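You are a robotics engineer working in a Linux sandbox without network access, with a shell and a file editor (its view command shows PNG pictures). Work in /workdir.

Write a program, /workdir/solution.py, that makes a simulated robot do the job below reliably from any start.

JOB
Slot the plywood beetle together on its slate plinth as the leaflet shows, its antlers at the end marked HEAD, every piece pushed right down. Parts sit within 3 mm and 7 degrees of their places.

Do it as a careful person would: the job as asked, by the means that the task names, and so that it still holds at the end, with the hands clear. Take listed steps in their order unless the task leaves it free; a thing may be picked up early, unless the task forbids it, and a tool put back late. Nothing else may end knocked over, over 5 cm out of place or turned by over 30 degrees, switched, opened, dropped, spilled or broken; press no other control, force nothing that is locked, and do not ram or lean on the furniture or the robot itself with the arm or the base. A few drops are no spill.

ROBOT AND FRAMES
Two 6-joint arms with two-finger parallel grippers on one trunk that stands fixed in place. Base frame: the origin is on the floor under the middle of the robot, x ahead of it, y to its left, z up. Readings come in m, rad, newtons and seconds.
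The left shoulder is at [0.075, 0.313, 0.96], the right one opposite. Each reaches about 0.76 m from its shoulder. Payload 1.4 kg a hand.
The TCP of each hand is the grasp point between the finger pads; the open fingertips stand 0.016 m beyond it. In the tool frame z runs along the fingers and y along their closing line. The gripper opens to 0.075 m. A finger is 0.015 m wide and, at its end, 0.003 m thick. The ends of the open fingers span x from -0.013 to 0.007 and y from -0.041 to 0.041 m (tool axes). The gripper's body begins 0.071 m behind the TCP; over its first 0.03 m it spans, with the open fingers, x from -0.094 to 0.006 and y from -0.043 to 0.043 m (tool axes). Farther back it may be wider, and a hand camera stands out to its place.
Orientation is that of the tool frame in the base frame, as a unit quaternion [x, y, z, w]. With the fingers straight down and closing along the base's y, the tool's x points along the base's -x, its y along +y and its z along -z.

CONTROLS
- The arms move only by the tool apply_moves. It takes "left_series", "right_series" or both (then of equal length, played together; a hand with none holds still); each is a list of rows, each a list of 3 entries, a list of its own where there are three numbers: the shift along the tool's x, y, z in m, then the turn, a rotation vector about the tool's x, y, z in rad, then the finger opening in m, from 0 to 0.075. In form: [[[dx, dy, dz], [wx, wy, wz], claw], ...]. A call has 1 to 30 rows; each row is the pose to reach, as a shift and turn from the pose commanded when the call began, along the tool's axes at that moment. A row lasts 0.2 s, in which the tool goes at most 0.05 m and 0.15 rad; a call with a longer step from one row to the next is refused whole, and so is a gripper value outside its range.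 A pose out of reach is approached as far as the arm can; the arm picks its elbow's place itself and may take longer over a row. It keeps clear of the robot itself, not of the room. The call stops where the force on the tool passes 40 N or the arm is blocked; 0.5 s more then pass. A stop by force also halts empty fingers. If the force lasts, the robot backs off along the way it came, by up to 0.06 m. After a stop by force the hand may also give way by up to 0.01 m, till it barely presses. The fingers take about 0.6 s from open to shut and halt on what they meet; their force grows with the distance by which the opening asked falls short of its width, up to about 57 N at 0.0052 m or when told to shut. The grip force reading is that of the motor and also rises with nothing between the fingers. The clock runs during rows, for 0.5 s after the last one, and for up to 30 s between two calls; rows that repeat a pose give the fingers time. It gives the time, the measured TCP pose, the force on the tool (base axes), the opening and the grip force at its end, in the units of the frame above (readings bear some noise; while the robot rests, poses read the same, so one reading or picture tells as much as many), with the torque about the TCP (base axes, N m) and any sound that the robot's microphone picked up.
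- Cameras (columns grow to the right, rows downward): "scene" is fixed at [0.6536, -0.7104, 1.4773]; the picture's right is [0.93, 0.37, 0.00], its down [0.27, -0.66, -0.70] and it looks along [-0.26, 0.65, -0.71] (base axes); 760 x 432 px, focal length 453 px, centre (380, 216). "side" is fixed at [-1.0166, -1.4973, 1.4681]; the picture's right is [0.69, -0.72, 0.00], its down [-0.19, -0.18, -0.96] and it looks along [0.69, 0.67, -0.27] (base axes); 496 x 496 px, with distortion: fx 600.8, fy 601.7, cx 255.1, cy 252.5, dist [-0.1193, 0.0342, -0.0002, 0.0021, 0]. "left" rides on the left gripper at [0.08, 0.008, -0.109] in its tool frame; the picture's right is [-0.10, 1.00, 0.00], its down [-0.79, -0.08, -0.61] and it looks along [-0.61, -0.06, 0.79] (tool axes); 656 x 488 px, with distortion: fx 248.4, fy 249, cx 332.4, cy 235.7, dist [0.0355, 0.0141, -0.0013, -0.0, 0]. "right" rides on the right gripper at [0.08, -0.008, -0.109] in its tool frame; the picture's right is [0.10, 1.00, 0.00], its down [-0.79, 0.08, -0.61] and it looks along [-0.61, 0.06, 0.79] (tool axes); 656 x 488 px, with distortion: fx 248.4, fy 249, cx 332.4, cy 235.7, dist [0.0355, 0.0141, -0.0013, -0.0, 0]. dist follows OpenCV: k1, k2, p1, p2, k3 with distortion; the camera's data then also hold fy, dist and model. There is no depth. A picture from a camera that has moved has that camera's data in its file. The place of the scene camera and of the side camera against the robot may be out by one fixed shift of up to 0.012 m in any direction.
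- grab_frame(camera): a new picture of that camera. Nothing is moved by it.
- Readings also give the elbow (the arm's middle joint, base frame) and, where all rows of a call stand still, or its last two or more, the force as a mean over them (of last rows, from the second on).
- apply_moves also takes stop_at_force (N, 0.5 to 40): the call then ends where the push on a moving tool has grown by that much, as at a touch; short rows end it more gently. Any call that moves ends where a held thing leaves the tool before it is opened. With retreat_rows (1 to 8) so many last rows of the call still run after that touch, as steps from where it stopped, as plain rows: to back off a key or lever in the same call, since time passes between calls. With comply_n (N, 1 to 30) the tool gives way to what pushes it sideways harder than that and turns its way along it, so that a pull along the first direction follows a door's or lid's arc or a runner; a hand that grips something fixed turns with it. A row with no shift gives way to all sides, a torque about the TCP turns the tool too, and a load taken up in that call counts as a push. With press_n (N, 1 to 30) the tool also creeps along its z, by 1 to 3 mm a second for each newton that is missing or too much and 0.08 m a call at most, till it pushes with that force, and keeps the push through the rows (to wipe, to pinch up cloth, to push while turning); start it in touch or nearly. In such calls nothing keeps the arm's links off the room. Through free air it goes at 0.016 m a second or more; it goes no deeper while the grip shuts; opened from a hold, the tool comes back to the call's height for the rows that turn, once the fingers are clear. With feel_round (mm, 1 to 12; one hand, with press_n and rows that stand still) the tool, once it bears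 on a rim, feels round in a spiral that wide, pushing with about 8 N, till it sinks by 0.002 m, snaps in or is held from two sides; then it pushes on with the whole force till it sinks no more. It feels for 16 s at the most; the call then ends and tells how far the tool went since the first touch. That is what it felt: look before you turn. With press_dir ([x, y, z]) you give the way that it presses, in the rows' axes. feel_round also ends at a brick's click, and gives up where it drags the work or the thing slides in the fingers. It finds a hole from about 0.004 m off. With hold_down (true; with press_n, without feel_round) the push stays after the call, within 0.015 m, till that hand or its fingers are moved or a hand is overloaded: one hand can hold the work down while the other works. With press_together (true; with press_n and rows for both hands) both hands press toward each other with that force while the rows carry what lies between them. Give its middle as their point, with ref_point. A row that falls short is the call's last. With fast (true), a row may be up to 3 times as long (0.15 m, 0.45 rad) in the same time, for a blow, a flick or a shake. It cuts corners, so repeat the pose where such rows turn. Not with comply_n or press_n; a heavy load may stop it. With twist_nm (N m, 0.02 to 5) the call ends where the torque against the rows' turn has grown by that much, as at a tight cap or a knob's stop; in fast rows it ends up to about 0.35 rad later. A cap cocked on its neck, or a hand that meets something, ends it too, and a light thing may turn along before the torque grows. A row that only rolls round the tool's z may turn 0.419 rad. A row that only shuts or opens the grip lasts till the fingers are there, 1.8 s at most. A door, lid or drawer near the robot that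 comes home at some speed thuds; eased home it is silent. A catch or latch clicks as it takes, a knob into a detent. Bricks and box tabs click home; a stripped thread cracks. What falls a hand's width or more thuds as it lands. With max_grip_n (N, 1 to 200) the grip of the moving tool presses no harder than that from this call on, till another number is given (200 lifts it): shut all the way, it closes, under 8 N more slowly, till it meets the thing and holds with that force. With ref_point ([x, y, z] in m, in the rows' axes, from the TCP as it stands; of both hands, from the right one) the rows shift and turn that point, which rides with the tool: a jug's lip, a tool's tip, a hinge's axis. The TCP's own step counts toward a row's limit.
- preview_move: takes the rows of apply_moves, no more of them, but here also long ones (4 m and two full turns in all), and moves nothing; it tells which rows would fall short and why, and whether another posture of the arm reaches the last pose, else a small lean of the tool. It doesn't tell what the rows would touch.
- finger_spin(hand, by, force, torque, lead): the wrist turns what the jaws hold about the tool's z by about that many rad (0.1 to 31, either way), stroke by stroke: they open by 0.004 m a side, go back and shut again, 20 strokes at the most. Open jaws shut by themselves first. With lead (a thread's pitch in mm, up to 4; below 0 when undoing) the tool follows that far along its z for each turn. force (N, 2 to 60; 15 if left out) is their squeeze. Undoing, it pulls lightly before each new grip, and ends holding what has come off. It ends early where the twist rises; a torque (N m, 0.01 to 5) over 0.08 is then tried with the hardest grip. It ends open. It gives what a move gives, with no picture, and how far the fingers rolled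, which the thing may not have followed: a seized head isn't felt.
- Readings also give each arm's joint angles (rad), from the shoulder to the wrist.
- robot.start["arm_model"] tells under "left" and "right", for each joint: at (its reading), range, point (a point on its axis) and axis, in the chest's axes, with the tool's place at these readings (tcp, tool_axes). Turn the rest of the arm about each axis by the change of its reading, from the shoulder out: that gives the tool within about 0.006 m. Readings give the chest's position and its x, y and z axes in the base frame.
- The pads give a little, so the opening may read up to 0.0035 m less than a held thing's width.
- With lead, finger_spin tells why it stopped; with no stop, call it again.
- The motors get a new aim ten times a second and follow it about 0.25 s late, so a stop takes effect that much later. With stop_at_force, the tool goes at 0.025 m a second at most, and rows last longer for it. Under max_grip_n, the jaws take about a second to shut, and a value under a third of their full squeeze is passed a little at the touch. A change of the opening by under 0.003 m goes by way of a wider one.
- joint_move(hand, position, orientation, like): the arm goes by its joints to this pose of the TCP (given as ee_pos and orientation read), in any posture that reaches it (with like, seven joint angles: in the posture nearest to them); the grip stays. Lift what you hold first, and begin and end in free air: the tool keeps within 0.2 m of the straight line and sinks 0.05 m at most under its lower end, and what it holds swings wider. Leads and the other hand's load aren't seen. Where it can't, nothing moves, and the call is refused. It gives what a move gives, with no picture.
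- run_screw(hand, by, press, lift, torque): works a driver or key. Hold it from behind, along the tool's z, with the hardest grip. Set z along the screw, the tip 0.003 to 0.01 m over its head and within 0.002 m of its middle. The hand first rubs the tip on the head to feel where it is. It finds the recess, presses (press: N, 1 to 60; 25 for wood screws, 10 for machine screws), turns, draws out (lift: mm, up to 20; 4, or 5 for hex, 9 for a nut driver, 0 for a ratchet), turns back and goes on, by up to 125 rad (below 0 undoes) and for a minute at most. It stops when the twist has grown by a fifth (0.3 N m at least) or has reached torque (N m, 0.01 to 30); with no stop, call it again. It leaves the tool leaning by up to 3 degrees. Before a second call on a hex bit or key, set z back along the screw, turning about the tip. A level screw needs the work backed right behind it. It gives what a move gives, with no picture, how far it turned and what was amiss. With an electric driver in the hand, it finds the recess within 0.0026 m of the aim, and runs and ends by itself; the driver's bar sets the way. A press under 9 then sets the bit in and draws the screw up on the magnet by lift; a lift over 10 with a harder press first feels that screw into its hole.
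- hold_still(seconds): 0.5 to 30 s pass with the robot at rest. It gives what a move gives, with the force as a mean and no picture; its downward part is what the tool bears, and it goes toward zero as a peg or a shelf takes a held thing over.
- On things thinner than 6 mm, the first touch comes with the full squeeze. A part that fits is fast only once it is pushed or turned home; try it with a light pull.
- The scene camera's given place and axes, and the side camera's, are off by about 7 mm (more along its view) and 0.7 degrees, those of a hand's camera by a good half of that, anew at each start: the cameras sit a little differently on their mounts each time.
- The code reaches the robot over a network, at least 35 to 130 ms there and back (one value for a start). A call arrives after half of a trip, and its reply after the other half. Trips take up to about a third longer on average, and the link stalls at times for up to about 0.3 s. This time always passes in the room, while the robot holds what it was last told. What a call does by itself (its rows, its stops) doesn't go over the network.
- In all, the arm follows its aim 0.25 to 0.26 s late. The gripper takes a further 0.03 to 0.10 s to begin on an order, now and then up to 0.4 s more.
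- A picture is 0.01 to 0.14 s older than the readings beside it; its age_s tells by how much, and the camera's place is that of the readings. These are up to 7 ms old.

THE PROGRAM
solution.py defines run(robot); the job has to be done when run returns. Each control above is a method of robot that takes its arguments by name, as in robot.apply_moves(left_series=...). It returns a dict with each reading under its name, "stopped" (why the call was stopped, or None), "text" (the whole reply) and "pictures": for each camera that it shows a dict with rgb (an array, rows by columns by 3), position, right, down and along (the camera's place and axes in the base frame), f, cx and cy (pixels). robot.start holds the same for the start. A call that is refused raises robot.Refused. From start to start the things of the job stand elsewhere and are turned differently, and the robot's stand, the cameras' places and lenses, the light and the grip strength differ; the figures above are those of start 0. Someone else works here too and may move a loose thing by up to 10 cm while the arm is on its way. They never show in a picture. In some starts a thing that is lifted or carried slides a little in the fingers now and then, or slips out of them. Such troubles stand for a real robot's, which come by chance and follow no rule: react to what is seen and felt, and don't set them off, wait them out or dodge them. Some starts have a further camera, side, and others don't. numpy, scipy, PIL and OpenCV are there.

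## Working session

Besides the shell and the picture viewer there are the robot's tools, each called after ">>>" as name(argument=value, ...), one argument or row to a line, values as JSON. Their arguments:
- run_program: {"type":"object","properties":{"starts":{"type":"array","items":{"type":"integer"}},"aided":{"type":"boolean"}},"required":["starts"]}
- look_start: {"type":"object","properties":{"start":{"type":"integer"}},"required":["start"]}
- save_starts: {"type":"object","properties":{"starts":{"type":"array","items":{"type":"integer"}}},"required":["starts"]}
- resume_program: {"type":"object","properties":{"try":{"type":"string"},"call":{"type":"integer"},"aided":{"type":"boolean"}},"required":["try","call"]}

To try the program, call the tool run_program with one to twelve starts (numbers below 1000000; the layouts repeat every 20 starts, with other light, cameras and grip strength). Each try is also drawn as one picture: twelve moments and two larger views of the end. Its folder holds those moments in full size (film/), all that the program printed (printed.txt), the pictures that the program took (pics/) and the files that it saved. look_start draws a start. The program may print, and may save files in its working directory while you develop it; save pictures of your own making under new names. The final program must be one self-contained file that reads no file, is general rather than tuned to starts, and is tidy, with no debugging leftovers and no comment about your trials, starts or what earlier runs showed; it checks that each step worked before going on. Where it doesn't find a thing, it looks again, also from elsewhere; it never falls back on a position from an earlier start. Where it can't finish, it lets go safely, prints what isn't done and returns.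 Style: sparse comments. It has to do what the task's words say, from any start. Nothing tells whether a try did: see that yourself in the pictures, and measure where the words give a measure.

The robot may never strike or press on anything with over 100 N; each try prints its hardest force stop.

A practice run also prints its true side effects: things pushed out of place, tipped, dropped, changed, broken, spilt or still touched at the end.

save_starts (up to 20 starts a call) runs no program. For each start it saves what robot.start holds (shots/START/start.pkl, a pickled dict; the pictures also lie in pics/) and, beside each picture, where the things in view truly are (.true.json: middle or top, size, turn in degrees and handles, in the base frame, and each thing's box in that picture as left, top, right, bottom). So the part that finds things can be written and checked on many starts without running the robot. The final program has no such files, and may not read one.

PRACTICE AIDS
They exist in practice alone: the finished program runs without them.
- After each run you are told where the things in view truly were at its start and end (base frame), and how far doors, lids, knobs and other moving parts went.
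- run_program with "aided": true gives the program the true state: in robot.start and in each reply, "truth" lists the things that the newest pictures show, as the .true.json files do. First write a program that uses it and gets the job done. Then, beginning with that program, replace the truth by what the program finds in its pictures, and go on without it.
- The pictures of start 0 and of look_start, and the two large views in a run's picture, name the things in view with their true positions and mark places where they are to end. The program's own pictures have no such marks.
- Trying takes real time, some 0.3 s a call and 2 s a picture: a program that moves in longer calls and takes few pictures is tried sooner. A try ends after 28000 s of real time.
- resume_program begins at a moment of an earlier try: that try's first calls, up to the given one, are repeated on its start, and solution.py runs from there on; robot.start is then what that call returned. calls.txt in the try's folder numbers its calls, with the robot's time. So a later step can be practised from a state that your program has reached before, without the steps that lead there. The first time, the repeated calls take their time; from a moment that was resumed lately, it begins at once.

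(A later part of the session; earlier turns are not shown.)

```bash
cd /workdir; cat src/h_scene.py src/i_plan.py
```

```text
IN_GROOVE = spread((0.7, 0.3, 0.1), (0.8, 0.1, 0.2))
ANYWHERE = spread((40, 40, 0), (0, 0, 6))


class Piece(Node):
    def __init__(self, rack, name, x, y):
        self.kind, self.place, self.seat = KINDS[name], "rack", None
        local = frame(turn(-Z * np.pi / 2), np.array([x, y, BOARD_TOP]) * MM)
        super().__init__(rack.belief, rack, local, IN_GROOVE, self.kind.solid, name)


class Slab(Node):
    """A board that lies on the bench; marks are its rectangles with their inner and outer colour."""

    def __init__(self, bench, name, solid, size, top, marks):
        super().__init__(bench.belief, bench, np.eye(4), ANYWHERE, solid, name)
        self.size, self.top, self.marks, self.found = size, top, marks, False


class Scene:
    def __init__(self, robot):
        self.robot, self.belief = robot, Belief()
        self.hands = [Hand(robot, self.belief, side) for side in ("left", "right")]
        self.bench = Node(self.belief, self.belief.room, frame(p=BENCH_HEIGHT * Z), spread((0, 0, 10), 0),
                          Solid().box((0, 1200), (-1000, 1000), (-30, 0), BENCH).done())
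        self.plinth = Slab(self.bench, "plinth", plinth_solid(), PLINTH_SIZE, PLINTH_TOP,
                           [([(0, 0, *PLINTH_SIZE)], SLATE, BENCH), (HOLES, HOLE, SLATE)])
        self.racks = [Slab(self.bench, "rack", rack_solid(size, grooves), size, BOARD_TOP, [([(0, 0, *size)], BOARD, BENCH)])
                      for size, grooves in RACKS]
        self.pieces = [Piece(rack, *groove[:3]) for rack, (_, grooves) in zip(self.racks, RACKS) for groove in grooves]
        self.slabs = self.racks + [self.plinth]

    def on(self, slab):
        return [slab] + [p for p in self.pieces if slab in (p.parent, p.parent.parent)]

    def seated(self, name=None):
        return [p for p in self.pieces if p.place == "seated" and name in (None, p.name)]

    def things(self):
        return [b for slab in self.slabs if slab.found for b in self.on(slab)] + \
               [p for p in self.pieces if p.place in ("held", "loose")]

    def bodies(self, things):
        return things + [b for hand in self.hands for b in hand.masks + [hand.palm]] + [self.bench]

    def picture(self, hand):
        return View(self.robot.grab_frame(camera=hand.side)["pictures"][hand.side])

    def best_match(self, view, hand, wanted, starts, blur=10.0, bodies=None):
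        bodies = bodies or self.bodies(list(dict.fromkeys(self.things() + wanted)))
        matches = [self.belief.match(view, hand.camera, bodies, wanted, start, blur) for start in starts]
        return max(matches, key=lambda match: match.score)

    def fit_fingers(self, view, hand):
        """Find where the camera truly sits on the hand."""
        starts = [self.belief.x.copy() for _ in range(5)]
        for start, depth in zip(starts, np.linspace(-1.6, 1.6, 5)):
            start[hand.camera.at.start + 2] += depth * hand.camera.sd[2]
        match = self.best_match(view, hand, hand.fingers, starts, bodies=hand.fingers + [hand.palm])
        if match.share(*hand.fingers) > 0.4:
            self.belief.accept(match)

    def outlines(self, view, hand, slab, count=3):
        """Rough poses of a slab, by matching its marks in the picture laid flat on the bench."""
        cell, coarse, margin = 0.002, 3, 32
        xs, ys = np.arange(0.1, 0.88, cell), np.arange(-0.6, 0.6, cell)
        grid = np.stack(np.broadcast_arrays(xs[:, None], ys, self.bench.pose[2, 3] + slab.top * MM), -1)
        view.pose = hand.camera.pose
        local = carry(inv(view.pose), grid)
        local[..., 2] = local[..., 2].clip(NEAR)
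        uv = view.project(local)
        covered = view.render([b for h in self.hands for b in h.masks + [h.palm]])[0] > 0
        covered = cv2.remap(cv2.dilate(covered.astype(np.uint8), np.ones((7, 7))), uv.astype(np.float32), None, 0)
        valid = view.inside(uv, 4) & (covered == 0)
        tone = cv2.GaussianBlur(tone_of(255 * view.sample(uv) ** (1 / GAMMA)), (0, 0), 0.8)
        slope = np.array(np.gradient(tone, axis=(0, 1)))
        size = np.sqrt((slope ** 2).sum((0, 3))) + 1e-6
        sides = 24
        yaws = np.arange(90) * 4 * DEG
        votes = np.zeros((len(yaws), len(xs[::coarse]), len(ys[::coarse])), np.float32)
        for rectangles, inner, outer in slab.marks:
            want = tone_of(np.array(inner, float)) - tone_of(np.array(outer, float))
            strength = np.linalg.norm(want)
            gx, gy = slope @ (want / strength)
            maps = []
            for angle in np.arange(sides) * 2 * np.pi / sides:
                along = -(gx * np.cos(angle) + gy * np.sin(angle))
                vote = (along / size).clip(0) ** 3 * (along / (0.12 * strength)).clip(0, 1)
                vote = cv2.blur(cv2.dilate(np.where(valid, vote, 0.25).astype(np.float32), np.ones((5, 5))), (3, 3))
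                maps.append(np.pad(vote[::coarse, ::coarse], margin))
            points = np.vstack([rim_points(*r) for r in rectangles])
            for vote, yaw in zip(votes, yaws):
                shifts = np.round(points[:, :2] @ turn(Z * yaw)[:2, :2].T / (cell * coarse)).astype(int) + margin
                facing = np.round((points[:, 2] + yaw) * sides / (2 * np.pi)).astype(int) % sides
                for (i, j), k in zip(shifts, facing):
                    vote += maps[k][i:i + vote.shape[0], j:j + vote.shape[1]] / (len(points) * len(slab.marks))
        found = []
        for _ in range(count):
            k, i, j = np.unravel_index(votes.argmax(), votes.shape)
            place = [xs[i * coarse], ys[j * coarse], self.bench.pose[2, 3]]
            found += [(votes[k, i, j], frame(turn(Z * (yaws[k] + flip)), place)) for flip in (0, np.pi)]
            votes[np.abs(np.sin(yaws - yaws[k])) < 0.3, max(i - 5, 0):i + 6, max(j - 5, 0):j + 6] = 0
        return found

    def locate(self, view, hand, slab, outlines):
        """Try the rough poses of a slab with the full model; True if one of them holds."""
        belief, group, best = self.belief, self.on(slab), None
        kept = belief.x.copy(), belief.P.copy(), slab.local
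        for _, pose in outlines:
            if not slab.found:
                slab.put(self.bench, inv(self.bench.pose) @ pose, ANYWHERE)
            match = self.best_match(view, hand, group, [belief.supposing(hand.camera, slab, pose)], 8.0)
            if best is None or match.score > best[0].score:
                best = match, slab.local
        if best and best[0].share(*group) > 0.4 and best[0].score > 50:
            slab.local, slab.found = best[1], True
            belief.accept(best[0])
            return True
        belief.x, belief.P, slab.local = kept
        belief.refresh()
        return False

    def search(self, view, hand):
        """Look for every slab in a picture whose camera may still be far off."""
        todo, seen = list(self.slabs), []
        while todo:
            outlines = {slab: self.outlines(view, hand, slab) for slab in todo}
            for slab in sorted(todo, key=lambda s: -outlines[s][0][0]):
                todo.remove(slab)
                if self.locate(view, hand, slab, [o for o in outlines[slab] if o[0] > 0.42]):
                    seen.append(slab)
                    break
        return seen


def tone_of(colour):
    tone = np.log(colour + 12)
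    return tone - 0.4 * tone.mean(-1, keepdims=True)


def rim_points(x, y, length, width):
    """Points round a rectangle, in m, each with the direction of its outward normal."""
    points = []
    for k, (out, span) in enumerate([(length, width), (width, length)] * 2):
        n = max(round(span / 14), 1)
        for along in (np.arange(n) + 0.5) / n - 0.5:
            p = complex(x, y) + complex(out / 2, along * span) * 1j ** k
            points.append((p.real * MM, p.imag * MM, k * np.pi / 2))
    return np.array(points)
TIP, LIFT, HOVER, PLAY = 0.016, 0.016, 0.01, 7 * DEG
STAND_FRONT, STAND_TOP = 0.155, 0.865
PICK_OPENING, LEAVE_OPENING = 0.03, 0.018
LEANS = np.array([0, 3, -3, 6, -6, 9, -9, 12, -12, 15, -15, 18, -18, 21, -21]) * DEG
# How far above its seat a piece first meets what carries it.
ENTRY = {"leg arch": 0.0103, "name plate": 0.0103, "spine": 0.02, "wing case": 0.032, "large rib": 0.042,
         "middle rib": 0.033, "neck shield": 0.03, "tail rib": 0.024, "head piece": 0.024, "antlers": 0.022}


def lattice(xs, ys, zs, step):
    axes = [np.linspace(a, b, int((b - a) / step) + 2) for a, b in (xs, ys, zs)]
    points = np.stack(np.meshgrid(*axes), -1).reshape(-1, 3)
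    return points[((points == points.min(0)) | (points == points.max(0))).any(1)]


def finger_points():
    points = []
    for z in np.r_[16:-20:-4, -20:-71:-7]:
        t, a, b = (np.interp(-z, -FINGER[:, 0], FINGER[:, k]) for k in (1, 2, 3))
        points += [(x, y, z) for x in np.linspace(min(b, -8), max(a, 7), int((a - b) / 6) + 3) for y in (0, t)]
    return np.array(points) * MM


FINGER_POINTS = finger_points()


@cache
def gripper_points(opening, pad=5):
    finger = FINGER_POINTS + opening / 2 * Y
    body = [lattice((-94, 7 + pad), (-43 - pad, 43 + pad), (-110, -71 + pad / 2), 12),
            lattice((-80, -8), (-36, 36), (-200, -110), 24), lattice((30, 104), (-30, 30), (-145, -92), 16)]
    return np.vstack([finger, finger * (1, -1, 1), np.vstack(body) * MM])


class Obstacles:
    """The things on the bench as obstacles."""

    def __init__(self, scene, without=(), pad=5):
        self.floor, self.pad = scene.bench.pose[2, 3], pad
        self.top, self.plates = self.floor + 0.03, []
        for piece in scene.pieces:
            if piece not in without and piece.place not in ("held", "lost"):
                self.add(piece.kind, piece.pose)
        self.boards = [(inv(s.pose), np.array(s.size) * MM / 2, (s.top + 10.5 * (s in scene.racks)) * MM) for s in scene.slabs]
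        self.back = max(s.pose[0, 3] + s.size[0] * MM / 2 for s in scene.racks) + 0.02

    def add(self, kind, pose):
        self.plates = self.plates + [(kind, inv(pose), carry(pose, [0, 0, 0.03]))]
        self.top = max(self.top, carry(pose, kind.rim)[:, 2].max())

    def including(self, kind, pose):
        room = copy(self)
        room.add(kind, pose)
        return room

    def clearance(self, points):
        height = points[:, 2] - self.floor
        gap = min(height.min(), 0.03, ((self.back + 0.5 * height - points[:, 0]) * 0.89).min())
        gap = min(gap, np.maximum(points[:, 0] - STAND_FRONT, points[:, 2] - STAND_TOP).min())
        points = points[points[:, 2] < self.top + 0.03]
        if not len(points):
            return gap
        for T, half, top in self.boards:
            local = carry(T, points)
            gap = min(gap, np.maximum((np.abs(local[:, :2]) - half).max(1), local[:, 2] - top).min())
        lo, hi = points.min(0), points.max(0)
        for kind, T, middle in self.plates:
            if np.linalg.norm(middle - middle.clip(lo, hi)) < kind.length * MM / 2 + 0.05:
                gap = min(gap, kind.distance(carry(T, points)).min())
        return gap


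@cache
def grasps(kind):
    """Tool poses that pinch the sheet from above, their costs, and how far the sheet reaches up the fingers."""
    poses, costs, overlaps = [], [], []
    for tilt in np.arange(-60, 61, 6) * DEG:
        inward, across = np.array([np.sin(tilt), -np.cos(tilt)]), np.array([np.cos(tilt), np.sin(tilt)])
        for offset in np.arange(-130, 131, 4 if kind.length < 200 else 7):
            ray = offset * across + np.arange(-150, 130)[:, None] * inward
            inside = kind.outside(*ray.T) < 0
            for depth in (11, 14, 19) if inside.any() else ():
                tip = ray[inside.argmax()] + depth * inward
                pad = tip + np.outer([-5, 0, 5] * 3, across) - np.outer(np.repeat([1, 5, 8], 3), inward)
                if (kind.outside(*pad.T) > -0.5).any():
                    continue
                for side in (-1, 1):
                    y, z = side * Y, np.insert(inward, 1, 0)
                    poses.append(frame(np.array([np.cross(y, z), y, z]).T, np.insert(tip - 16 * inward, 1, 0) * MM))
                    costs.append((tilt / (25 * DEG)) ** 2 + (pad[4, 0] / 30) ** 2 + (19 - depth) / 8)
                    covered = kind.outside(*carry(poses[-1], FINGER_POINTS)[:, ::2].T / MM) < 0
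                    overlaps.append(TIP - FINGER_POINTS[covered, 2].min(initial=TIP))
    return np.array(poses), np.array(costs), np.array(overlaps)


def strain(hand, poses):
    """What it costs to hold these poses: infinite beyond the arm's limits, small well inside them."""
    q, spare = hand.tool.joints_for(poses)
    slack = hand.chain.slack(q)
    cost = ((0.02 - spare).clip(0) / 0.012) ** 2 + ((0.3 - slack).clip(0) / 0.2) ** 2
    return np.where((spare > 0.003) & (slack > 0.07) & (q[..., 2] > 0.2), cost, np.inf)


def lifted(pose, height):
    return frame(p=Z * height) @ pose


def leaned(poses, lean):
    """Grasps of a piece that tips over by its play in the groove; the hand leans on by the rest."""
    play = np.clip(lean, -PLAY, PLAY)
    tipped = frame(p=0.004 * Z) @ spin(0, play) @ frame(p=-0.004 * Z) @ poses
    out = spin(0, lean - play) @ tipped
    pads = (0, 0, TIP / 2, 1)
    out[..., 3] += tipped @ pads - out @ pads
    return out


def raised(hand, pose, points, height):
    """Joints for the same pose lifted clear of the bench, drawn in where the arm is too short for that."""
    pose = lifted(pose, max(height - carry(pose, points)[:, 2].min(), 0))
    inward = (hand.chain.root - pose[:3, 3]) * (1, 1, 0)
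    q, spare = hand.tool.joints_for(np.array([shifted(pose, inward * k) for k in np.arange(0, 0.5, 0.005)]))
    return q[np.argmax(spare > 0.007)].clip(*(hand.chain.limits + (0.08, -0.08)).T)


def rise_clearance(hand, pose, points, room):
    path = np.linspace(hand.tool.joints_for(pose)[0], raised(hand, pose, points, room.top + 0.02), 6)[:-1]
    return min(room.clearance(carry(T, points)) for T in hand.tool.pose_for(path))


def way_out(hand, tool, kind, pose, opening, room):
    """Where the open fingers go, within the sheet's plane, to be free of it; None if there is no way."""
    points, best = gripper_points(opening, room.pad), (np.inf, None)
    fingers = carry(inv(pose) @ tool, FINGER_POINTS)[:, ::2] / MM
    for angle in np.array([0, 25, -25, 50, -50]) * DEG:
        way = np.array([np.sin(angle), np.cos(angle)])
        travel = next((s for s in range(16, 90, 4) if kind.outside(*(fingers + s * way).T).min() > 9), None)
        if travel is None:
            continue
        path = np.array([shifted(tool, pose[:3, ::2][:, :2] @ way * travel * MM * k) for k in (0.33, 0.66, 1)])
        cost = strain(hand, path).max() + travel / 20 + abs(angle)
        if cost < best[0] and min(room.clearance(carry(T, points)) for T in path) > 0.002:
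            if rise_clearance(hand, path[-1], points, room.including(kind, pose)) > 0.002:
                best = cost, path[-1]
    return best[1]


def pick_costs(hand, piece):
    """For every grasp of a standing piece: the cost, and the lean of the hand that brings it within reach."""
    poses, _, overlaps = grasps(piece.kind)
    costs = []
    for lean in LEANS:
        tool = piece.pose @ leaned(poses, lean)
        skew = overlaps * max(abs(lean) - PLAY, 0)
        costs.append(np.maximum(strain(hand, tool), strain(hand, lifted(tool, LIFT))) + (lean / (5 * DEG)) ** 2 + (skew / 0.003) ** 2)
    return np.min(costs, 0), LEANS[np.argmin(costs, 0)]


def seat_costs(hand, piece, seat, poses):
    tool = seat @ poses
    return np.maximum(strain(hand, tool), strain(hand, lifted(tool, ENTRY[piece.name] + HOVER)))


def can_pick(hand, piece, grasp, lean, room):
    tool = piece.pose @ leaned(grasp, lean)
    load = np.vstack([gripper_points(0.006, room.pad), carry(inv(grasp), piece.kind.rim)])
    return (room.clearance(carry(tool, gripper_points(PICK_OPENING, room.pad))) > 0.003
            and rise_clearance(hand, lifted(tool, LIFT), load, room) > 0.001
            and way_out(hand, tool, piece.kind, piece.pose, PICK_OPENING, room) is not None)


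def can_seat(hand, piece, grasp, seat, room):
    tool, entry = seat @ grasp, lifted(seat @ grasp, ENTRY[piece.name] + HOVER)
    load = np.vstack([gripper_points(0.006, room.pad), carry(inv(grasp), piece.kind.rim)])
    return (room.clearance(carry(tool, gripper_points(LEAVE_OPENING, room.pad))) > 0.002
            and room.clearance(carry((tool + entry) / 2, gripper_points(0.006, room.pad))) > 0.003
            and rise_clearance(hand, entry, load, room) > 0.001
            and way_out(hand, tool, piece.kind, seat, LEAVE_OPENING, room) is not None)


def turns(kind):
    return [np.eye(4), spin(2, np.pi)][:1 + kind.symmetric]


Route = namedtuple("Route", "cost hand grasp lean seat")


def direct_route(scene, piece, seat):
    """The cheapest way for one hand to take a standing piece and set it into its seat."""
    poses, base, _ = grasps(piece.kind)
    routes = []
    for hand in scene.hands:
        picking, leans = pick_costs(hand, piece)
        for flip in turns(piece.kind):
            costs = base + picking + seat_costs(hand, piece, scene.plinth.pose @ seat @ flip, poses)
            routes += [Route(costs[i], hand, poses[i], leans[i], seat @ flip) for i in np.flatnonzero(np.isfinite(costs))]
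    for pad in (5, 0):
        room = Obstacles(scene, [piece], pad)
        for route in sorted(routes, key=lambda r: r.cost)[:900]:
            if (can_seat(route.hand, piece, route.grasp, scene.plinth.pose @ route.seat, room)
                    and can_pick(route.hand, piece, route.grasp, route.lean, room)):
                return route
    return None


def lookouts(hand, other, room, kind, pose, drop):
    """Joint angles from which a hand sees a piece face on, now and once it has sunk by drop; the best first."""
    rng = np.random.default_rng(1)
    q = rng.uniform((-1.3, -2.4, 0.3, 0.5, -0.7, -1.8), (1.3, -0.2, 2.4, 1.7, 0.7, 1.8), (40000, 6))
    q[:, 3] -= q[:, 1] + q[:, 2]
    q = np.vstack([hand.q, q[hand.chain.slack(q) > 0.15]])
    cameras = hand.tool.pose_for(q) @ inv(hand.pose) @ hand.camera.pose
    reach = 0.4 * kind.length * MM
    rays = carry(pose, [(-reach, 0, 0), (reach, 0, 0), (0, 0, 0.03), (0, 0, -drop)]) - cameras[:, None, :3, 3]
    local = rays @ cameras[:, :3, :3]
    u, v = np.abs(local[..., 0]) / local[..., 2], local[..., 1] / local[..., 2]
    free = (local[..., 2] > 0.1) & (u < 1.0) & (v > -0.75) & ((v < -0.12) | ((u > 0.5) & (v < 0.15)))
    ray = rays.mean(1)
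    distance = np.linalg.norm(ray, axis=1)
    facing, dip = np.abs(ray @ pose[:3, 1]) / distance, -ray[:, 2] / distance
    balls, radii = hand.balls(q)
    roomy = (balls[:, 8:, 0] - radii[8:]).min(1) > STAND_FRONT - 0.02
    fit = np.flatnonzero(free.all(1) & (facing > 0.3) & (dip > 0.2) & roomy)
    cost = (distance / 0.2) ** 2 / facing + 4 * (dip - 0.5) ** 2
    cost[0] *= 0.7
    rim = carry(pose, kind.rim[np.linspace(0, len(kind.rim) // 2, 20).astype(int)]) - drop * Z
    cost = cost[fit] / (0.03 + in_sight(cameras[fit, :3, 3], rim, room, other, drop).mean(1))
    cost += 0.3 * np.abs(q[fit] - hand.q).max(1)
    return q[fit[np.argsort(cost)]], np.sort(cost)


def in_sight(eyes, points, room, hand, drop):
    """Which points each eye sees past the pieces and past an arm that has sunk by drop."""
    rays = points - eyes[:, None]
    seen = np.ones(rays.shape[:2], bool)
    for kind, T, _ in room.plates:
        a, d = carry(T, eyes)[:, None], rays @ T[:3, :3].T
        t = -a[..., 1] / (d[..., 1] + 1e-9)
        hit = (a + t.clip(0, 1)[..., None] * d) / MM
        seen &= (t < 0) | (t > 0.98) | (kind.outside(hit[..., 0], hit[..., 2]) > 0)
    for middle, radius in zip(*(np.delete(a, 9, 0) for a in hand.balls(hand.q))):
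        to = (middle - drop * Z - eyes)[:, None]
        t = ((to * rays).sum(-1) / (rays ** 2).sum(-1)).clip(0, 1)
        seen &= np.linalg.norm(to - t[..., None] * rays, axis=-1) > 0.8 * radius
    return seen
```

```bash
cd /workdir; cat src/j_skill.py dev/lib.py dev/ov.py dev/vw.py
```

```text
IN_HAND = spread((1.5, 0.15, 1.5), (0.25, 1.2, 0.25))
SLIDE = spread((1.5, 0, 2.5), (0, 1.5, 0))
# How far a seated piece may stand off its seat within its play.
SLACK = {"leg arch": spread((0.5, 0.4, 0.4), (1.5, 0.3, 0.3)), "spine": spread((1, 0.5, 0.7), (0.7, 0.5, 0.3)),
         "name plate": spread((0.4, 0.4, 0.4), (2, 0.3, 0.4)), "wing case": spread((0.6, 0.5, 0.5), (1.5, 0.5, 0.8))}
RIB_SLACK = spread((0.3, 0.4, 0.4), (1.2, 0.7, 1.5))
RESTLESS = spread((0.5, 0.5, 0.3), (0.05, 0.05, 0.1))
SURVEY = [(0.37, 0.2, 1.06, 8, 0), (0.45, 0.24, 1.02, 22, 35), (0.42, 0.16, 1.0, 10, -60)]
CARRIERS = {"leg arch": "plinth", "name plate": "plinth", "spine": "leg arch", "wing case": "large rib"}


def note(*words):
    pass


class Skills:
    def __init__(self, robot):
        self.scene = Scene(robot)
        self.belief, self.hands = self.scene.belief, self.scene.hands

    def other(self, hand):
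        return self.hands[hand is self.hands[0]]

    def look(self, hand, tag=""):
        view = self.scene.picture(hand)
        note("before look", self, hand, view, tag)
        match = self.fit(hand, view)
        note("look", self, hand, view, match, tag)
        return match

    def fit(self, hand, view):
        scene, things = self.scene, self.scene.things()
        for slab in scene.slabs:
            slab.loosen(RESTLESS)
        match = scene.best_match(view, hand, things, [None])
        if match.share(*things) < 0.45:
            again = scene.best_match(view, hand, things, [self.belief.draw(1.5) for _ in range(4)])
            match = max(match, again, key=lambda m: m.score)
        if match.share(*things) > 0.35:
            self.belief.accept(match)
        return match

    def survey(self):
        scene = self.scene
        for x, y, z, pitch, yaw in SURVEY:
            for hand in self.hands:
                R = turn(Z * hand.outward * yaw * DEG) @ turn(-Y * pitch * DEG) @ DOWN
                hand.swing(hand.chain.solve(frame(R, (x, hand.outward * y, z)))[0], opening=WIDE, rest=1)
                view = scene.picture(hand)
                scene.fit_fingers(view, hand)
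                scene.search(view, hand)
        return all(slab.found for slab in scene.slabs)

    def load_points(self, hand):
        points = gripper_points(max(hand.opening, 0.006))
        if hand.piece:
            points = np.vstack([points, carry(inv(hand.pose) @ hand.piece.pose, hand.piece.kind.rim)])
        return points

    def stops(self, hand, pose):
        """Joint angles that lead over everything on the bench to this pose, and the room they leave the other arm."""
        points, room = self.load_points(hand), Obstacles(self.scene)
        for margin in (0.02, 0.04, 0.07, 0.11):
            a, b = (raised(hand, p, points, room.top + margin) for p in (hand.pose, pose))
            if all(room.clearance(carry(T, points)) > 0.012 for T in hand.tool.pose_for(hand.arc(a, b))):
                break
        stops = [a, b, hand.tool.joints_for(pose)[0]]
        path = np.vstack([hand.arc(u, v) for u, v in zip([hand.q] + stops, stops)])
        return stops, hand.gap(path, self.other(hand)).min()

    def travel(self, hand, pose, **options):
        stops, gap = self.stops(hand, pose)
        if gap < 0.04 + 0.04 * bool(hand.piece):
            self.park(self.other(hand))
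        return hand.swing(*stops, rest=1, **options)

    def park(self, hand):
        pose = frame(DOWN, (0.25, 0.48 * hand.outward, 0.97))
        if np.linalg.norm(hand.pose[:3, 3] - pose[:3, 3]) > 0.03:
            hand.swing(*self.stops(hand, pose)[0])

    def watch(self, hand, piece, drop=0.0):
        """Bring a free hand to where its camera sees the piece."""
        other, room = self.other(hand), Obstacles(self.scene, [piece])
        body = gripper_points(WIDE)
        for q, cost in zip(*lookouts(hand, other, room, piece.kind, piece.pose, drop)):
            points = carry(hand.tool.pose_for(q), body)
            if hand.gap(q, other) > 0.05 and points[:, 2].min() > room.top + 0.025 and room.clearance(points) > 0.025:
                if np.array_equal(q, hand.q):
                    return True
                stops, gap = self.stops(hand, hand.tool.pose_for(q))
                if gap > 0.035:
                    note("watch", "%.1f" % cost, q)
                    return hand.swing(*stops, rest=2, opening=WIDE)
        return False

    def pick(self, piece, route):
        hand, scene = route.hand, self.scene
        room = Obstacles(scene, [piece], 0)
        grasp = lambda: piece.pose @ leaned(route.grasp, route.lean)
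        above = inv(grasp()) @ way_out(hand, grasp(), piece.kind, piece.pose, PICK_OPENING, room)
        self.travel(hand, grasp() @ above, opening=PICK_OPENING)
        self.look(hand, "above " + piece.name)
        for attempt in range(3):
            hand.approach(grasp() @ (above if attempt == 0 else twist(untwist(above) / 2)), grasp())
            miss = hand.pose[:3, 3] - grasp()[:3, 3]
            note("grasp miss", miss / MM, hand.drift / MM)
            hand.learn(miss)
            if np.abs(miss).max() < 0.0025:
                break
        skewed = abs(route.lean) > PLAY
        hand.grip(0, 6, max_grip_n=7 if skewed else 200)
        piece.off[3] += np.clip(route.lean, -PLAY, PLAY)
        self.belief.refresh()
        self.take_up(hand, piece)
        hand.line(lifted(hand.pose, LIFT + 0.003), 0.006)
        if skewed:
            hand.grip(0, 3, max_grip_n=200)
        note("width", hand.width)
        return hand.width > 0.004

    def take_up(self, hand, piece):
        """From now on the piece rides with the hand, flat between the pads."""
        held = inv(hand.pose) @ piece.pose
        normal = held[:3, 1] * np.sign(held[1, 1])
        pads = frame(p=Z * TIP / 2)
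        held = pads @ frame(turn(np.cross(normal, Y))) @ inv(pads) @ held
        held[1, 3] = 0
        piece.place, hand.piece = "held", piece
        piece.put(hand.tool, held, IN_HAND)

    def target(self, piece, seat):
        """The seat, shifted along with the slots of the pieces that carry it."""
        plinth, shifts = self.scene.plinth, []
        for other in self.scene.seated(CARRIERS.get(piece.name, "spine")):
            along = seat[:3, 0]
            crossing = seat[:3, 3] + along * ((other.seat[:3, 3] - seat[:3, 3]) @ along) + Z * ENTRY[piece.name] * 0.7
            shifts.append(carry(other.pose @ inv(other.seat), crossing) - carry(plinth.pose, crossing))
        return shifted(plinth.pose @ seat, np.mean(shifts, 0) if shifts else 0)

    def inward(self, seat):
        """The way toward the body from a seat beyond the outer legs, where a plain push would tip the beetle."""
        overhang = (abs(seat[0, 3]) - LEG_STATIONS[-1] * MM) / 0.042
        return -np.sign(seat[0, 3]) * max(overhang, 0) * self.scene.plinth.pose[:3, 0]

    def press(self, hand, piece, seat, height):
        inward = self.inward(seat)
        force = 5.5 * inward - (10 - 4 * np.linalg.norm(inward)) * Z
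        hand.push(force, carry(piece.pose, 0.012 * Z), np.clip(height, 0, 0.009))

    def insert(self, hand, seat):
        piece, other = hand.piece, self.other(hand)
        entry, outward = ENTRY[piece.name], -0.0005 * self.inward(seat)
        goal = lambda z: shifted(self.target(piece, seat), z * Z + outward) @ inv(piece.pose) @ hand.pose
        miss = lambda: untwist(piece.pose @ inv(self.target(piece, seat)))
        offset = lambda: piece.pose[:3, 3] - self.target(piece, seat)[:3, 3] - outward
        said = lambda: untwist(inv(self.target(piece, seat)) @ piece.pose) / MM
        self.travel(hand, goal(entry + HOVER))
        piece.loosen(SLIDE)
        eye = other if self.watch(other, piece, entry + HOVER) else hand
        for viewer in dict.fromkeys([eye, hand]):
            self.look(viewer, "entry")
        level, gentle = entry, np.linalg.norm(outward) > 0.0003
        for attempt in range(20):
            hand.approach(goal(level + 0.014), goal(level + 0.003), goal(level - (0.006 if gentle else 0.009)))
            note("peck", said(), hand.force, hand.drift / MM)
            if offset()[2] > level - 0.004:
                if attempt % 3 == 1:
                    piece.loosen(SLIDE / 2)
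                    self.look(eye, "peck")
                self.look(hand, "peck")
                note("seen", said())
            if offset()[2] > level - 0.003:
                hand.learn(offset() * (1, 1, 0), miss()[3:] * (0, 0, 1))
                continue
            while offset()[2] > (0.008 if gentle else 0.004):
                before = offset()
                if np.linalg.norm(before[:2]) > 0.0012:
                    hand.learn(before * (0.6, 0.6, 0))
                hand.go_on(goal(max(before[2] - (0.009 if gentle else 0.015), 0.003 if gentle else -0.004)))
                note("down", said(), hand.force)
                if before[2] - offset()[2] < 0.0015:
                    break
            if offset()[2] < 0.0105 or not gentle:
                self.press(hand, piece, seat, offset()[2])
                note("pressed", said(), hand.force)
                if 0.003 < offset()[2] < 0.0105:
                    self.press(hand, piece, seat, offset()[2])
                    note("pressed", said(), hand.force)
            hand.ease()
            piece.loosen(SLIDE / 2)
            self.jostle()
            self.look(eye, "down")
            note("seen", said())
            if offset()[2] < 0.0025:
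                return True
            self.look(hand, "stalled")
            level = min(offset()[2], entry)
        return False

    def jostle(self):
        for piece in self.scene.seated():
            self.belief.fade(piece.at, 0.7, SLACK.get(piece.name, RIB_SLACK))
        self.belief.refresh()

    def release(self, hand, seat):
        piece, scene = hand.piece, self.scene
        hand.grip(LEAVE_OPENING, 3)
        room = Obstacles(scene, pad=0)
        spine = scene.seated("spine") if piece.name != "name plate" else []
        parent, local = (spine[0], inv(spine[0].seat) @ seat) if spine else (scene.plinth, seat)
        piece.place, piece.seat, hand.piece = "seated", seat, None
        piece.put(parent, local, SLACK.get(piece.name, RIB_SLACK) + spread((0, 0, 1), 0))
        self.jostle()
        away = way_out(hand, hand.pose, piece.kind, piece.pose, LEAVE_OPENING, room)
        hand.line(lifted(hand.pose, 0.025) if away is None else away, 0.008, rest=1)
        self.look(self.other(hand), "left")
        note("seated", piece.name, piece.off / MM, piece.sd / MM)
import glob as _g,os,sys,pickle,json,time
os.environ.setdefault('OMP_NUM_THREADS','1');os.environ.setdefault('OPENBLAS_NUM_THREADS','1')
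for _f in sorted(_g.glob('/workdir/src/[a-z]_*.py')): exec(compile(open(_f).read(),_f,'exec'))
from vw import g,sheet,lab
np.set_printoptions(precision=2,suppress=True,linewidth=200)
class Fake:
    def __init__(s,st): s.start=pickle.load(open(f'/workdir/shots/{st}/start.pkl','rb'))
def truth(st): return json.load(open(f'/workdir/shots/{st}/pics/000_scene.true.json'))['things']
def overlay(v,bodies,wanted,z=2,crop=None,p=.7):
    u,vv=np.meshgrid(np.arange(v.w*z)/z,np.arange(v.h*z)/z)
    U=np.stack([u,vv],-1)
    if crop: U=U[int(crop[1]*z):int(crop[3]*z),int(crop[0]*z):int(crop[2]*z)]
    im=np.ascontiguousarray(g((255*v.sample(U)**(1/GAMMA)).clip(0,255)[:,:,::-1],p))
    if wanted:
        uv=v.edge_points(bodies,wanted,3)[2]
        if crop: uv=uv-crop[:2]
        for a in uv: cv2.circle(im,tuple(np.round(a*z*16).astype(int)),8,(0,255,0),-1,cv2.LINE_AA,4)
    return im
def yawof(T): return np.arctan2(T[1,0],T[0,0])/DEG
LAY={0:(0,0),1:(0,-50),2:(-50,0),3:(-150,0),4:(-200,0),5:(-50,-50),6:(-150,50),7:(-50,50),8:(-50,-50),9:(-50,50),10:(-50,50),11:(-100,0),12:(0,50),13:(-100,50),14:(-150,0),15:(-100,0),16:(-50,-50),17:(-50,-50),18:(-100,0),19:(0,0)}
PL={0:(.522,.025,-163),1:(.534,-.021,101),2:(.474,.017,-83),3:(.405,.01,-100),4:(.319,.029,70),5:(.495,-.029,-113),6:(.377,.069,-87),7:(.469,.128,171),8:(.491,-.039,-80),9:(.49,.071,-114),10:(.47,.051,31),11:(.419,.044,26),12:(.548,.075,-99),13:(.468,.078,-91),14:(.392,.005,-93),15:(.426,.015,-88),16:(.478,-.094,-178),17:(.467,.003,-177),18:(.39,.008,-93),19:(.522,.07,-165)}
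def ideal(st):
    S=Scene(Fake(st));ox,oy=LAY[st]
    S.racks[0].put(S.bench,frame(p=[.545+ox*MM,-.279+oy*MM,0]),ANYWHERE*0);S.racks[1].put(S.bench,frame(p=[.545+ox*MM,.3025+oy*MM,0]),ANYWHERE*0)
    S.plinth.put(S.bench,frame(turn(Z*PL[st][2]*DEG),[*PL[st][:2],0]),ANYWHERE*0)
    for s in S.slabs: s.found=True
    return S
COUNT=[0];LOGF=[None];T0=time.time()
class Counted:
    def __init__(s,r,n=0): s.r,s.n,s.start,s.last=r,n,r.start,None
    def __getattr__(s,k):
        f=getattr(s.r,k)
        if k=='Refused': return f
        def call(**a):
            s.n+=1;s.last=r=f(**a)
            if r.get('stopped') or [l for l in r['text'].split('\n') if l.strip() and not l.strip().startswith(('clock','left_','right_','chest'))] and k!='grab_frame': note('!!',k,s.n,r.get('stopped'),' '.join(l for l in r['text'].split('\n') if not l.strip().startswith(('clock','left_','right_','chest')))[:260])
            return r
        return call
REG={}
for _n,_k in KINDS.items(): REG['k'+_n]=_k;REG['s'+_n]=_k.solid
class _P(pickle.Pickler):
    def persistent_id(s,o):
        if isinstance(o,(Counted,Fake)): return 'robot'
        if isinstance(o,(Kind,Solid)): return next((n for n,v in REG.items() if v is o),None)
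def dump(o,path): _P(open(path,'wb')).dump(o)
def load(path,robot=None):
    u=pickle.Unpickler(open(path,'rb'));u.persistent_load=lambda n:robot if n=='robot' else REG[n];return u.load()
def show(K,h,v,tag='',z=1.5,crop=None):
    S=K.scene;v.pose=h.camera.pose;th=S.things()
    if crop is None:
        f=K.other(h).piece or h.piece
        c=np.array([330,160]) if f is None or f is h.piece else v.project(carry(inv(v.pose),f.pose[:3,3])).clip((200,150),(456,338))
        crop=(int(c[0])-200,int(c[1])-150,int(c[0])+200,int(c[1])+150)
    return lab(overlay(v,S.bodies(th),th,z=z,crop=crop),tag)
def note(*w):
    if LOGF[0] is None: LOGF[0]=open('log.txt','w')
    if w[0]=='before look':
        COUNT[0]+=1;_,K,h,v,tag=w;dump((K,h,{k:x for k,x in v.picture.items()},tag),'k%03d.pkl'%COUNT[0]);return
    if w[0]=='look':
        _,K,h,v,m,tag=w;th=K.scene.things();held=h.piece or K.other(h).piece
        low=['%s %.2f/%d'%(b.name,m.share(b),m.count(b)) for b in th if m.count(b)>40 and m.share(b)<.35]
        w=('LOOK',COUNT[0],h.side[0],tag,'%.2f/%d'%(m.share(*th),m.count(*th)))+(('held %.2f/%d'%(m.share(held),m.count(held)),held.off/MM) if held else ())+tuple(low)
    with np.printoptions(precision=1): print('%4d'%(time.time()-T0),*w,file=LOGF[0],flush=True)
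def relook(run,i,**k):
    K,h,pic,tag=load(f'/workdir/runs/{run}/k{i:03d}.pkl');v=View(pic);m=K.fit(h,v);return K,h,v,m,tag
from lib import *
run=[r for r in sorted(os.listdir('/workdir/runs')) if r.startswith(sys.argv[1])][0];ims=[]
for i in sys.argv[2:]:
    full=i.endswith('f');K,h,v,m,tag=relook(run,int(i.rstrip('f')))
    ims.append(show(K,h,v,'%s %s %s'%(i,h.side,tag),**(dict(z=.92,crop=(0,0,656,488)) if full else {})))
sheet(ims,2 if len(ims)<5 else 3)
import pickle,cv2,numpy as np
def pics(run):
    L=pickle.load(open(f'/workdir/runs/{run}/log.pkl','rb'))
    return [dict(l[4]['pictures'][l[1]],side=l[1],tag=l[2],rd=l[3],truth=l[4].get('truth')) for l in L if l[0]=='pic']
def g(a,p=0.75): return (255*(a/255.)**p).astype(np.uint8)
def sheet(ims,cols,name='a'):
    h=max(i.shape[0] for i in ims);w=max(i.shape[1] for i in ims)
    ims=[cv2.copyMakeBorder(i,0,h-i.shape[0],0,w-i.shape[1],0) for i in ims]
    while len(ims)%cols: ims.append(np.zeros_like(ims[0]))
    cv2.imwrite(f'/workdir/pics/{name}.png',np.vstack([np.hstack(ims[k:k+cols]) for k in range(0,len(ims),cols)]))
def lab(im,t):
    im=np.ascontiguousarray(im); cv2.putText(im,str(t),(3,16),0,0.55,(0,255,255),2); return im
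from scipy.spatial.transform import Rotation as Rot
def K(c): return np.array([[c['f'],0,c['cx']],[0,c.get('fy',c['f']),c['cy']],[0,0,1.]])
def campose(c): return np.array(c['position']),Rot.from_matrix(np.array([c['right'],c['down'],c['along']]).T).as_matrix()
def proj(c,X,pose=None):
    p,R=pose or campose(c)
    Y=(np.asarray(X,float)-p)@R
    x,y=Y[...,0]/Y[...,2],Y[...,1]/Y[...,2]
    k1,k2,p1,p2,k3=c.get('dist',[0]*5); r=x*x+y*y; s=1+r*(k1+r*(k2+r*k3))
    return np.stack([c['f']*(x*s+2*p1*x*y+p2*(r+2*x*x))+c['cx'],c.get('fy',c['f'])*(y*s+p1*(r+2*y*y)+2*p2*x*y)+c['cy']],-1)
def rect(c,o,ex,ey,xr,yr,res,pose=None,p=0.75):
    xs=np.arange(xr[0],xr[1],res);ys=np.arange(yr[1],yr[0],-res)
    X=np.array(o)+xs[None,:,None]*np.array(ex)+ys[:,None,None]*np.array(ey)
    U=proj(c,X,pose).astype(np.float32)
    return g(cv2.remap(c['rgb'],U[...,0],U[...,1],cv2.INTER_CUBIC)[:,:,::-1],p)
def grid(im,xr,yr,res,step=0.01,col=(255,255,0)):
    im=np.ascontiguousarray(im);o=im.copy()
    for k in range(int(np.ceil(xr[0]/step)),int(xr[1]/step)+1):
        u=int(round((k*step-xr[0])/res));cv2.line(o,(u,0),(u,im.shape[0]),col,1)
        cv2.putText(im,str(int(round(k*step*1000))),(u+1,im.shape[0]-3),0,0.35,(0,255,255),1)
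    for k in range(int(np.ceil(yr[0]/step)),int(yr[1]/step)+1):
        v=int(round((yr[1]-k*step)/res));cv2.line(o,(0,v),(im.shape[1],v),col,1)
        cv2.putText(im,str(int(round(k*step*1000))),(1,v-2),0,0.35,(0,255,255),1)
    return cv2.addWeighted(im,0.75,o,0.25,0)
```

>>> run_program(
  starts=[63,54,51,62],
)

```text
start 63: the program ran to its end; ended at 35 s after 16 calls; force stops 0; side effects: none; picture: runs/015_start63/film.png
truly, at the start (base frame, m): slate plinth middle [0.405, 0.01, 0.746], turned -100.0 degrees; leg arch middle [0.285, -0.225, 0.774], turned -90.0 degrees; leg arch middle [0.355, -0.225, 0.774], turned -90.0 degrees; leg arch middle [0.425, -0.225, 0.774], turned -90.0 degrees; beetle spine middle [0.5, -0.28, 0.778], turned -90.0 degrees; antlers middle [0.505, 0.37, 0.78], turned -90.0 degrees; head piece middle [0.31, 0.37, 0.765], turned -90.0 degrees; neck shield middle [0.44, 0.37, 0.768], turned -90.0 degrees; middle rib middle [0.285, 0.25, 0.769], turned -90.0 degrees; large rib middle [0.395, 0.25, 0.774], turned -90.0 degrees; large rib middle [0.45, 0.25, 0.774], turned -90.0 degrees; large rib middle [0.505, 0.25, 0.774], turned -90.0 degrees; middle rib middle [0.34, 0.25, 0.769], turned -90.0 degrees; tail rib middle [0.375, 0.37, 0.765], turned -90.0 degrees; wing case middle [0.355, -0.36, 0.769], turned -90.0 degrees; wing case middle [0.425, -0.36, 0.769], turned -90.0 degrees
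truly, at the end (base frame, m): slate plinth middle [0.405, 0.01, 0.746], turned -100.0 degrees; leg arch middle [0.285, -0.225, 0.774], turned -90.0 degrees; leg arch middle [0.355, -0.225, 0.774], turned -90.0 degrees; leg arch middle [0.425, -0.225, 0.774], turned -90.0 degrees; beetle spine middle [0.5, -0.28, 0.778], turned -90.0 degrees; antlers middle [0.505, 0.37, 0.78], turned -90.0 degrees; head piece middle [0.31, 0.37, 0.765], turned -90.0 degrees; neck shield middle [0.44, 0.37, 0.768], turned -90.0 degrees; middle rib middle [0.285, 0.25, 0.769], turned -90.0 degrees; large rib middle [0.395, 0.25, 0.774], turned -90.0 degrees; large rib middle [0.45, 0.25, 0.774], turned -90.0 degrees; large rib middle [0.505, 0.25, 0.774], turned -90.0 degrees; middle rib middle [0.34, 0.25, 0.769], turned -90.0 degrees; tail rib middle [0.375, 0.37, 0.765], turned -90.0 degrees; wing case middle [0.355, -0.36, 0.769], turned -90.0 degrees; wing case middle [0.425, -0.36, 0.769], turned -90.0 degrees
no route leg arch

start 54: the program ran to its end; ended at 638 s after 355 calls; force stops 0; side effects: none; picture: runs/015_start54/film.png
truly, at the start (base frame, m): slate plinth middle [0.392, 0.005, 0.746], turned -93.0 degrees; leg arch middle [0.285, -0.225, 0.774], turned -90.0 degrees; leg arch middle [0.355, -0.225, 0.774], turned -90.0 degrees; leg arch middle [0.425, -0.225, 0.774], turned -90.0 degrees; beetle spine middle [0.5, -0.28, 0.778], turned -90.0 degrees; antlers middle [0.505, 0.37, 0.78], turned -90.0 degrees; head piece middle [0.31, 0.37, 0.765], turned -90.0 degrees; neck shield middle [0.44, 0.37, 0.768], turned -90.0 degrees; middle rib middle [0.285, 0.25, 0.769], turned -90.0 degrees; large rib middle [0.395, 0.25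, 0.774], turned -90.0 degrees; large rib middle [0.45, 0.25, 0.774], turned -90.0 degrees; large rib middle [0.505, 0.25, 0.774], turned -90.0 degrees; middle rib middle [0.34, 0.25, 0.769], turned -90.0 degrees; tail rib middle [0.375, 0.37, 0.765], turned -90.0 degrees; wing case middle [0.355, -0.36, 0.769], turned -90.0 degrees; wing case middle [0.425, -0.36, 0.769], turned -90.0 degrees
truly, at the end (base frame, m): slate plinth middle [0.392, 0.005, 0.746], turned -93.0 degrees; leg arch middle [0.395, 0.076, 0.77], turned 177.0 degrees; leg arch middle [0.392, 0.02, 0.77], turned -3.0 degrees; leg arch middle [0.387, -0.064, 0.77], turned -3.0 degrees; beetle spine middle [0.391, 0.006, 0.803], turned -93.0 degrees; antlers middle [0.397, 0.117, 0.828], turned -3.0 degrees; head piece middle [0.395, 0.089, 0.812], turned -3.0 degrees; neck shield middle [0.394, 0.062, 0.816], turned -3.0 degrees; middle rib middle [0.393, 0.034, 0.817], turned -3.0 degrees; large rib middle [0.391, 0.006, 0.821], turned 178.0 degrees; large rib middle [0.39, -0.022, 0.821], turned 178.0 degrees; large rib middle [0.388, -0.05, 0.821], turned -2.0 degrees; middle rib middle [0.387, -0.078, 0.817], turned -4.0 degrees; tail rib middle [0.385, -0.106, 0.812], turned -3.0 degrees; wing case middle [0.363, -0.021, 0.836], turned -93.0 degrees; wing case middle [0.417, -0.023, 0.836], turned -93.0 degrees
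no route name plate

start 51: the program ran to its end; ended at 744 s after 405 calls; force stops 0; side effects: none; picture: runs/015_start51/film.png
truly, at the start (base frame, m): slate plinth middle [0.419, 0.044, 0.746], turned 26.0 degrees; leg arch middle [0.335, -0.225, 0.774], turned -90.0 degrees; leg arch middle [0.405, -0.225, 0.774], turned -90.0 degrees; leg arch middle [0.475, -0.225, 0.774], turned -90.0 degrees; beetle spine middle [0.55, -0.28, 0.778], turned -90.0 degrees; antlers middle [0.555, 0.37, 0.78], turned -90.0 degrees; head piece middle [0.36, 0.37, 0.765], turned -90.0 degrees; neck shield middle [0.49, 0.37, 0.768], turned -90.0 degrees; middle rib middle [0.335, 0.25, 0.769], turned -90.0 degrees; large rib middle [0.445, 0.25, 0.774], turned -90.0 degrees; large rib middle [0.5, 0.25, 0.774], turned -90.0 degrees; large rib middle [0.555, 0.25, 0.774], turned -90.0 degrees; middle rib middle [0.39, 0.25, 0.769], turned -90.0 degrees; tail rib middle [0.425, 0.37, 0.765], turned -90.0 degrees; wing case middle [0.405, -0.36, 0.769], turned -90.0 degrees; wing case middle [0.475, -0.36, 0.769], turned -90.0 degrees
truly, at the end (base frame, m): slate plinth middle [0.419, 0.044, 0.746], turned 26.0 degrees; leg arch middle [0.356, 0.014, 0.77], turned 116.0 degrees; leg arch middle [0.406, 0.039, 0.77], turned 116.0 degrees; leg arch middle [0.482, 0.076, 0.77], turned -64.0 degrees; beetle spine middle [0.419, 0.045, 0.803], turned 26.0 degrees; antlers middle [0.318, -0.004, 0.828], turned -64.0 degrees; head piece middle [0.343, 0.008, 0.812], turned 116.0 degrees; neck shield middle [0.368, 0.021, 0.816], turned -64.0 degrees; middle rib middle [0.394, 0.033, 0.817], turned 116.0 degrees; large rib middle [0.419, 0.045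, 0.821], turned 117.0 degrees; large rib middle [0.444, 0.057, 0.821], turned -63.0 degrees; large rib middle [0.469, 0.07, 0.821], turned -63.0 degrees; middle rib middle [0.494, 0.082, 0.817], turned -64.0 degrees; tail rib middle [0.519, 0.094, 0.812], turned 113.0 degrees; wing case middle [0.456, 0.033, 0.836], turned 26.0 degrees; wing case middle [0.431, 0.082, 0.836], turned 26.0 degrees

start 62: the program ran to its end; ended at 201 s after 115 calls; force stops 0; side effects: beetle legs1 is still touched; picture: runs/015_start62/film.png
truly, at the start (base frame, m): slate plinth middle [0.474, 0.017, 0.746], turned -83.0 degrees; leg arch middle [0.385, -0.225, 0.774], turned -90.0 degrees; leg arch middle [0.455, -0.225, 0.774], turned -90.0 degrees; leg arch middle [0.525, -0.225, 0.774], turned -90.0 degrees; beetle spine middle [0.6, -0.28, 0.778], turned -90.0 degrees; antlers middle [0.605, 0.37, 0.78], turned -90.0 degrees; head piece middle [0.41, 0.37, 0.765], turned -90.0 degrees; neck shield middle [0.54, 0.37, 0.768], turned -90.0 degrees; middle rib middle [0.385, 0.25, 0.769], turned -90.0 degrees; large rib middle [0.495, 0.25, 0.774], turned -90.0 degrees; large rib middle [0.55, 0.25, 0.774], turned -90.0 degrees; large rib middle [0.605, 0.25, 0.774], turned -90.0 degrees; middle rib middle [0.44, 0.25, 0.769], turned -90.0 degrees; tail rib middle [0.475, 0.37, 0.765], turned -90.0 degrees; wing case middle [0.455, -0.36, 0.769], turned -90.0 degrees; wing case middle [0.525, -0.36, 0.769], turned -90.0 degrees
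truly, at the end (base frame, m): slate plinth middle [0.474, 0.017, 0.746], turned -83.0 degrees; leg arch middle [0.465, 0.086, 0.77], turned -173.0 degrees; leg arch middle [0.471, 0.025, 0.78], turned -173.0 degrees; leg arch middle [0.525, -0.225, 0.774], turned -90.0 degrees; beetle spine middle [0.6, -0.28, 0.778], turned -90.0 degrees; antlers middle [0.605, 0.37, 0.78], turned -90.0 degrees; head piece middle [0.41, 0.37, 0.765], turned -90.0 degrees; neck shield middle [0.54, 0.37, 0.768], turned -90.0 degrees; middle rib middle [0.385, 0.25, 0.769], turned -90.0 degrees; large rib middle [0.495, 0.25, 0.774], turned -90.0 degrees; large rib middle [0.55, 0.25, 0.774], turned -90.0 degrees; large rib middle [0.605, 0.25, 0.774], turned -90.0 degrees; middle rib middle [0.44, 0.25, 0.769], turned -90.0 degrees; tail rib middle [0.475, 0.37, 0.765], turned -90.0 degrees; wing case middle [0.455, -0.36, 0.769], turned -90.0 degrees; wing case middle [0.525, -0.36, 0.769], turned -90.0 degrees
insert failed leg arch
```

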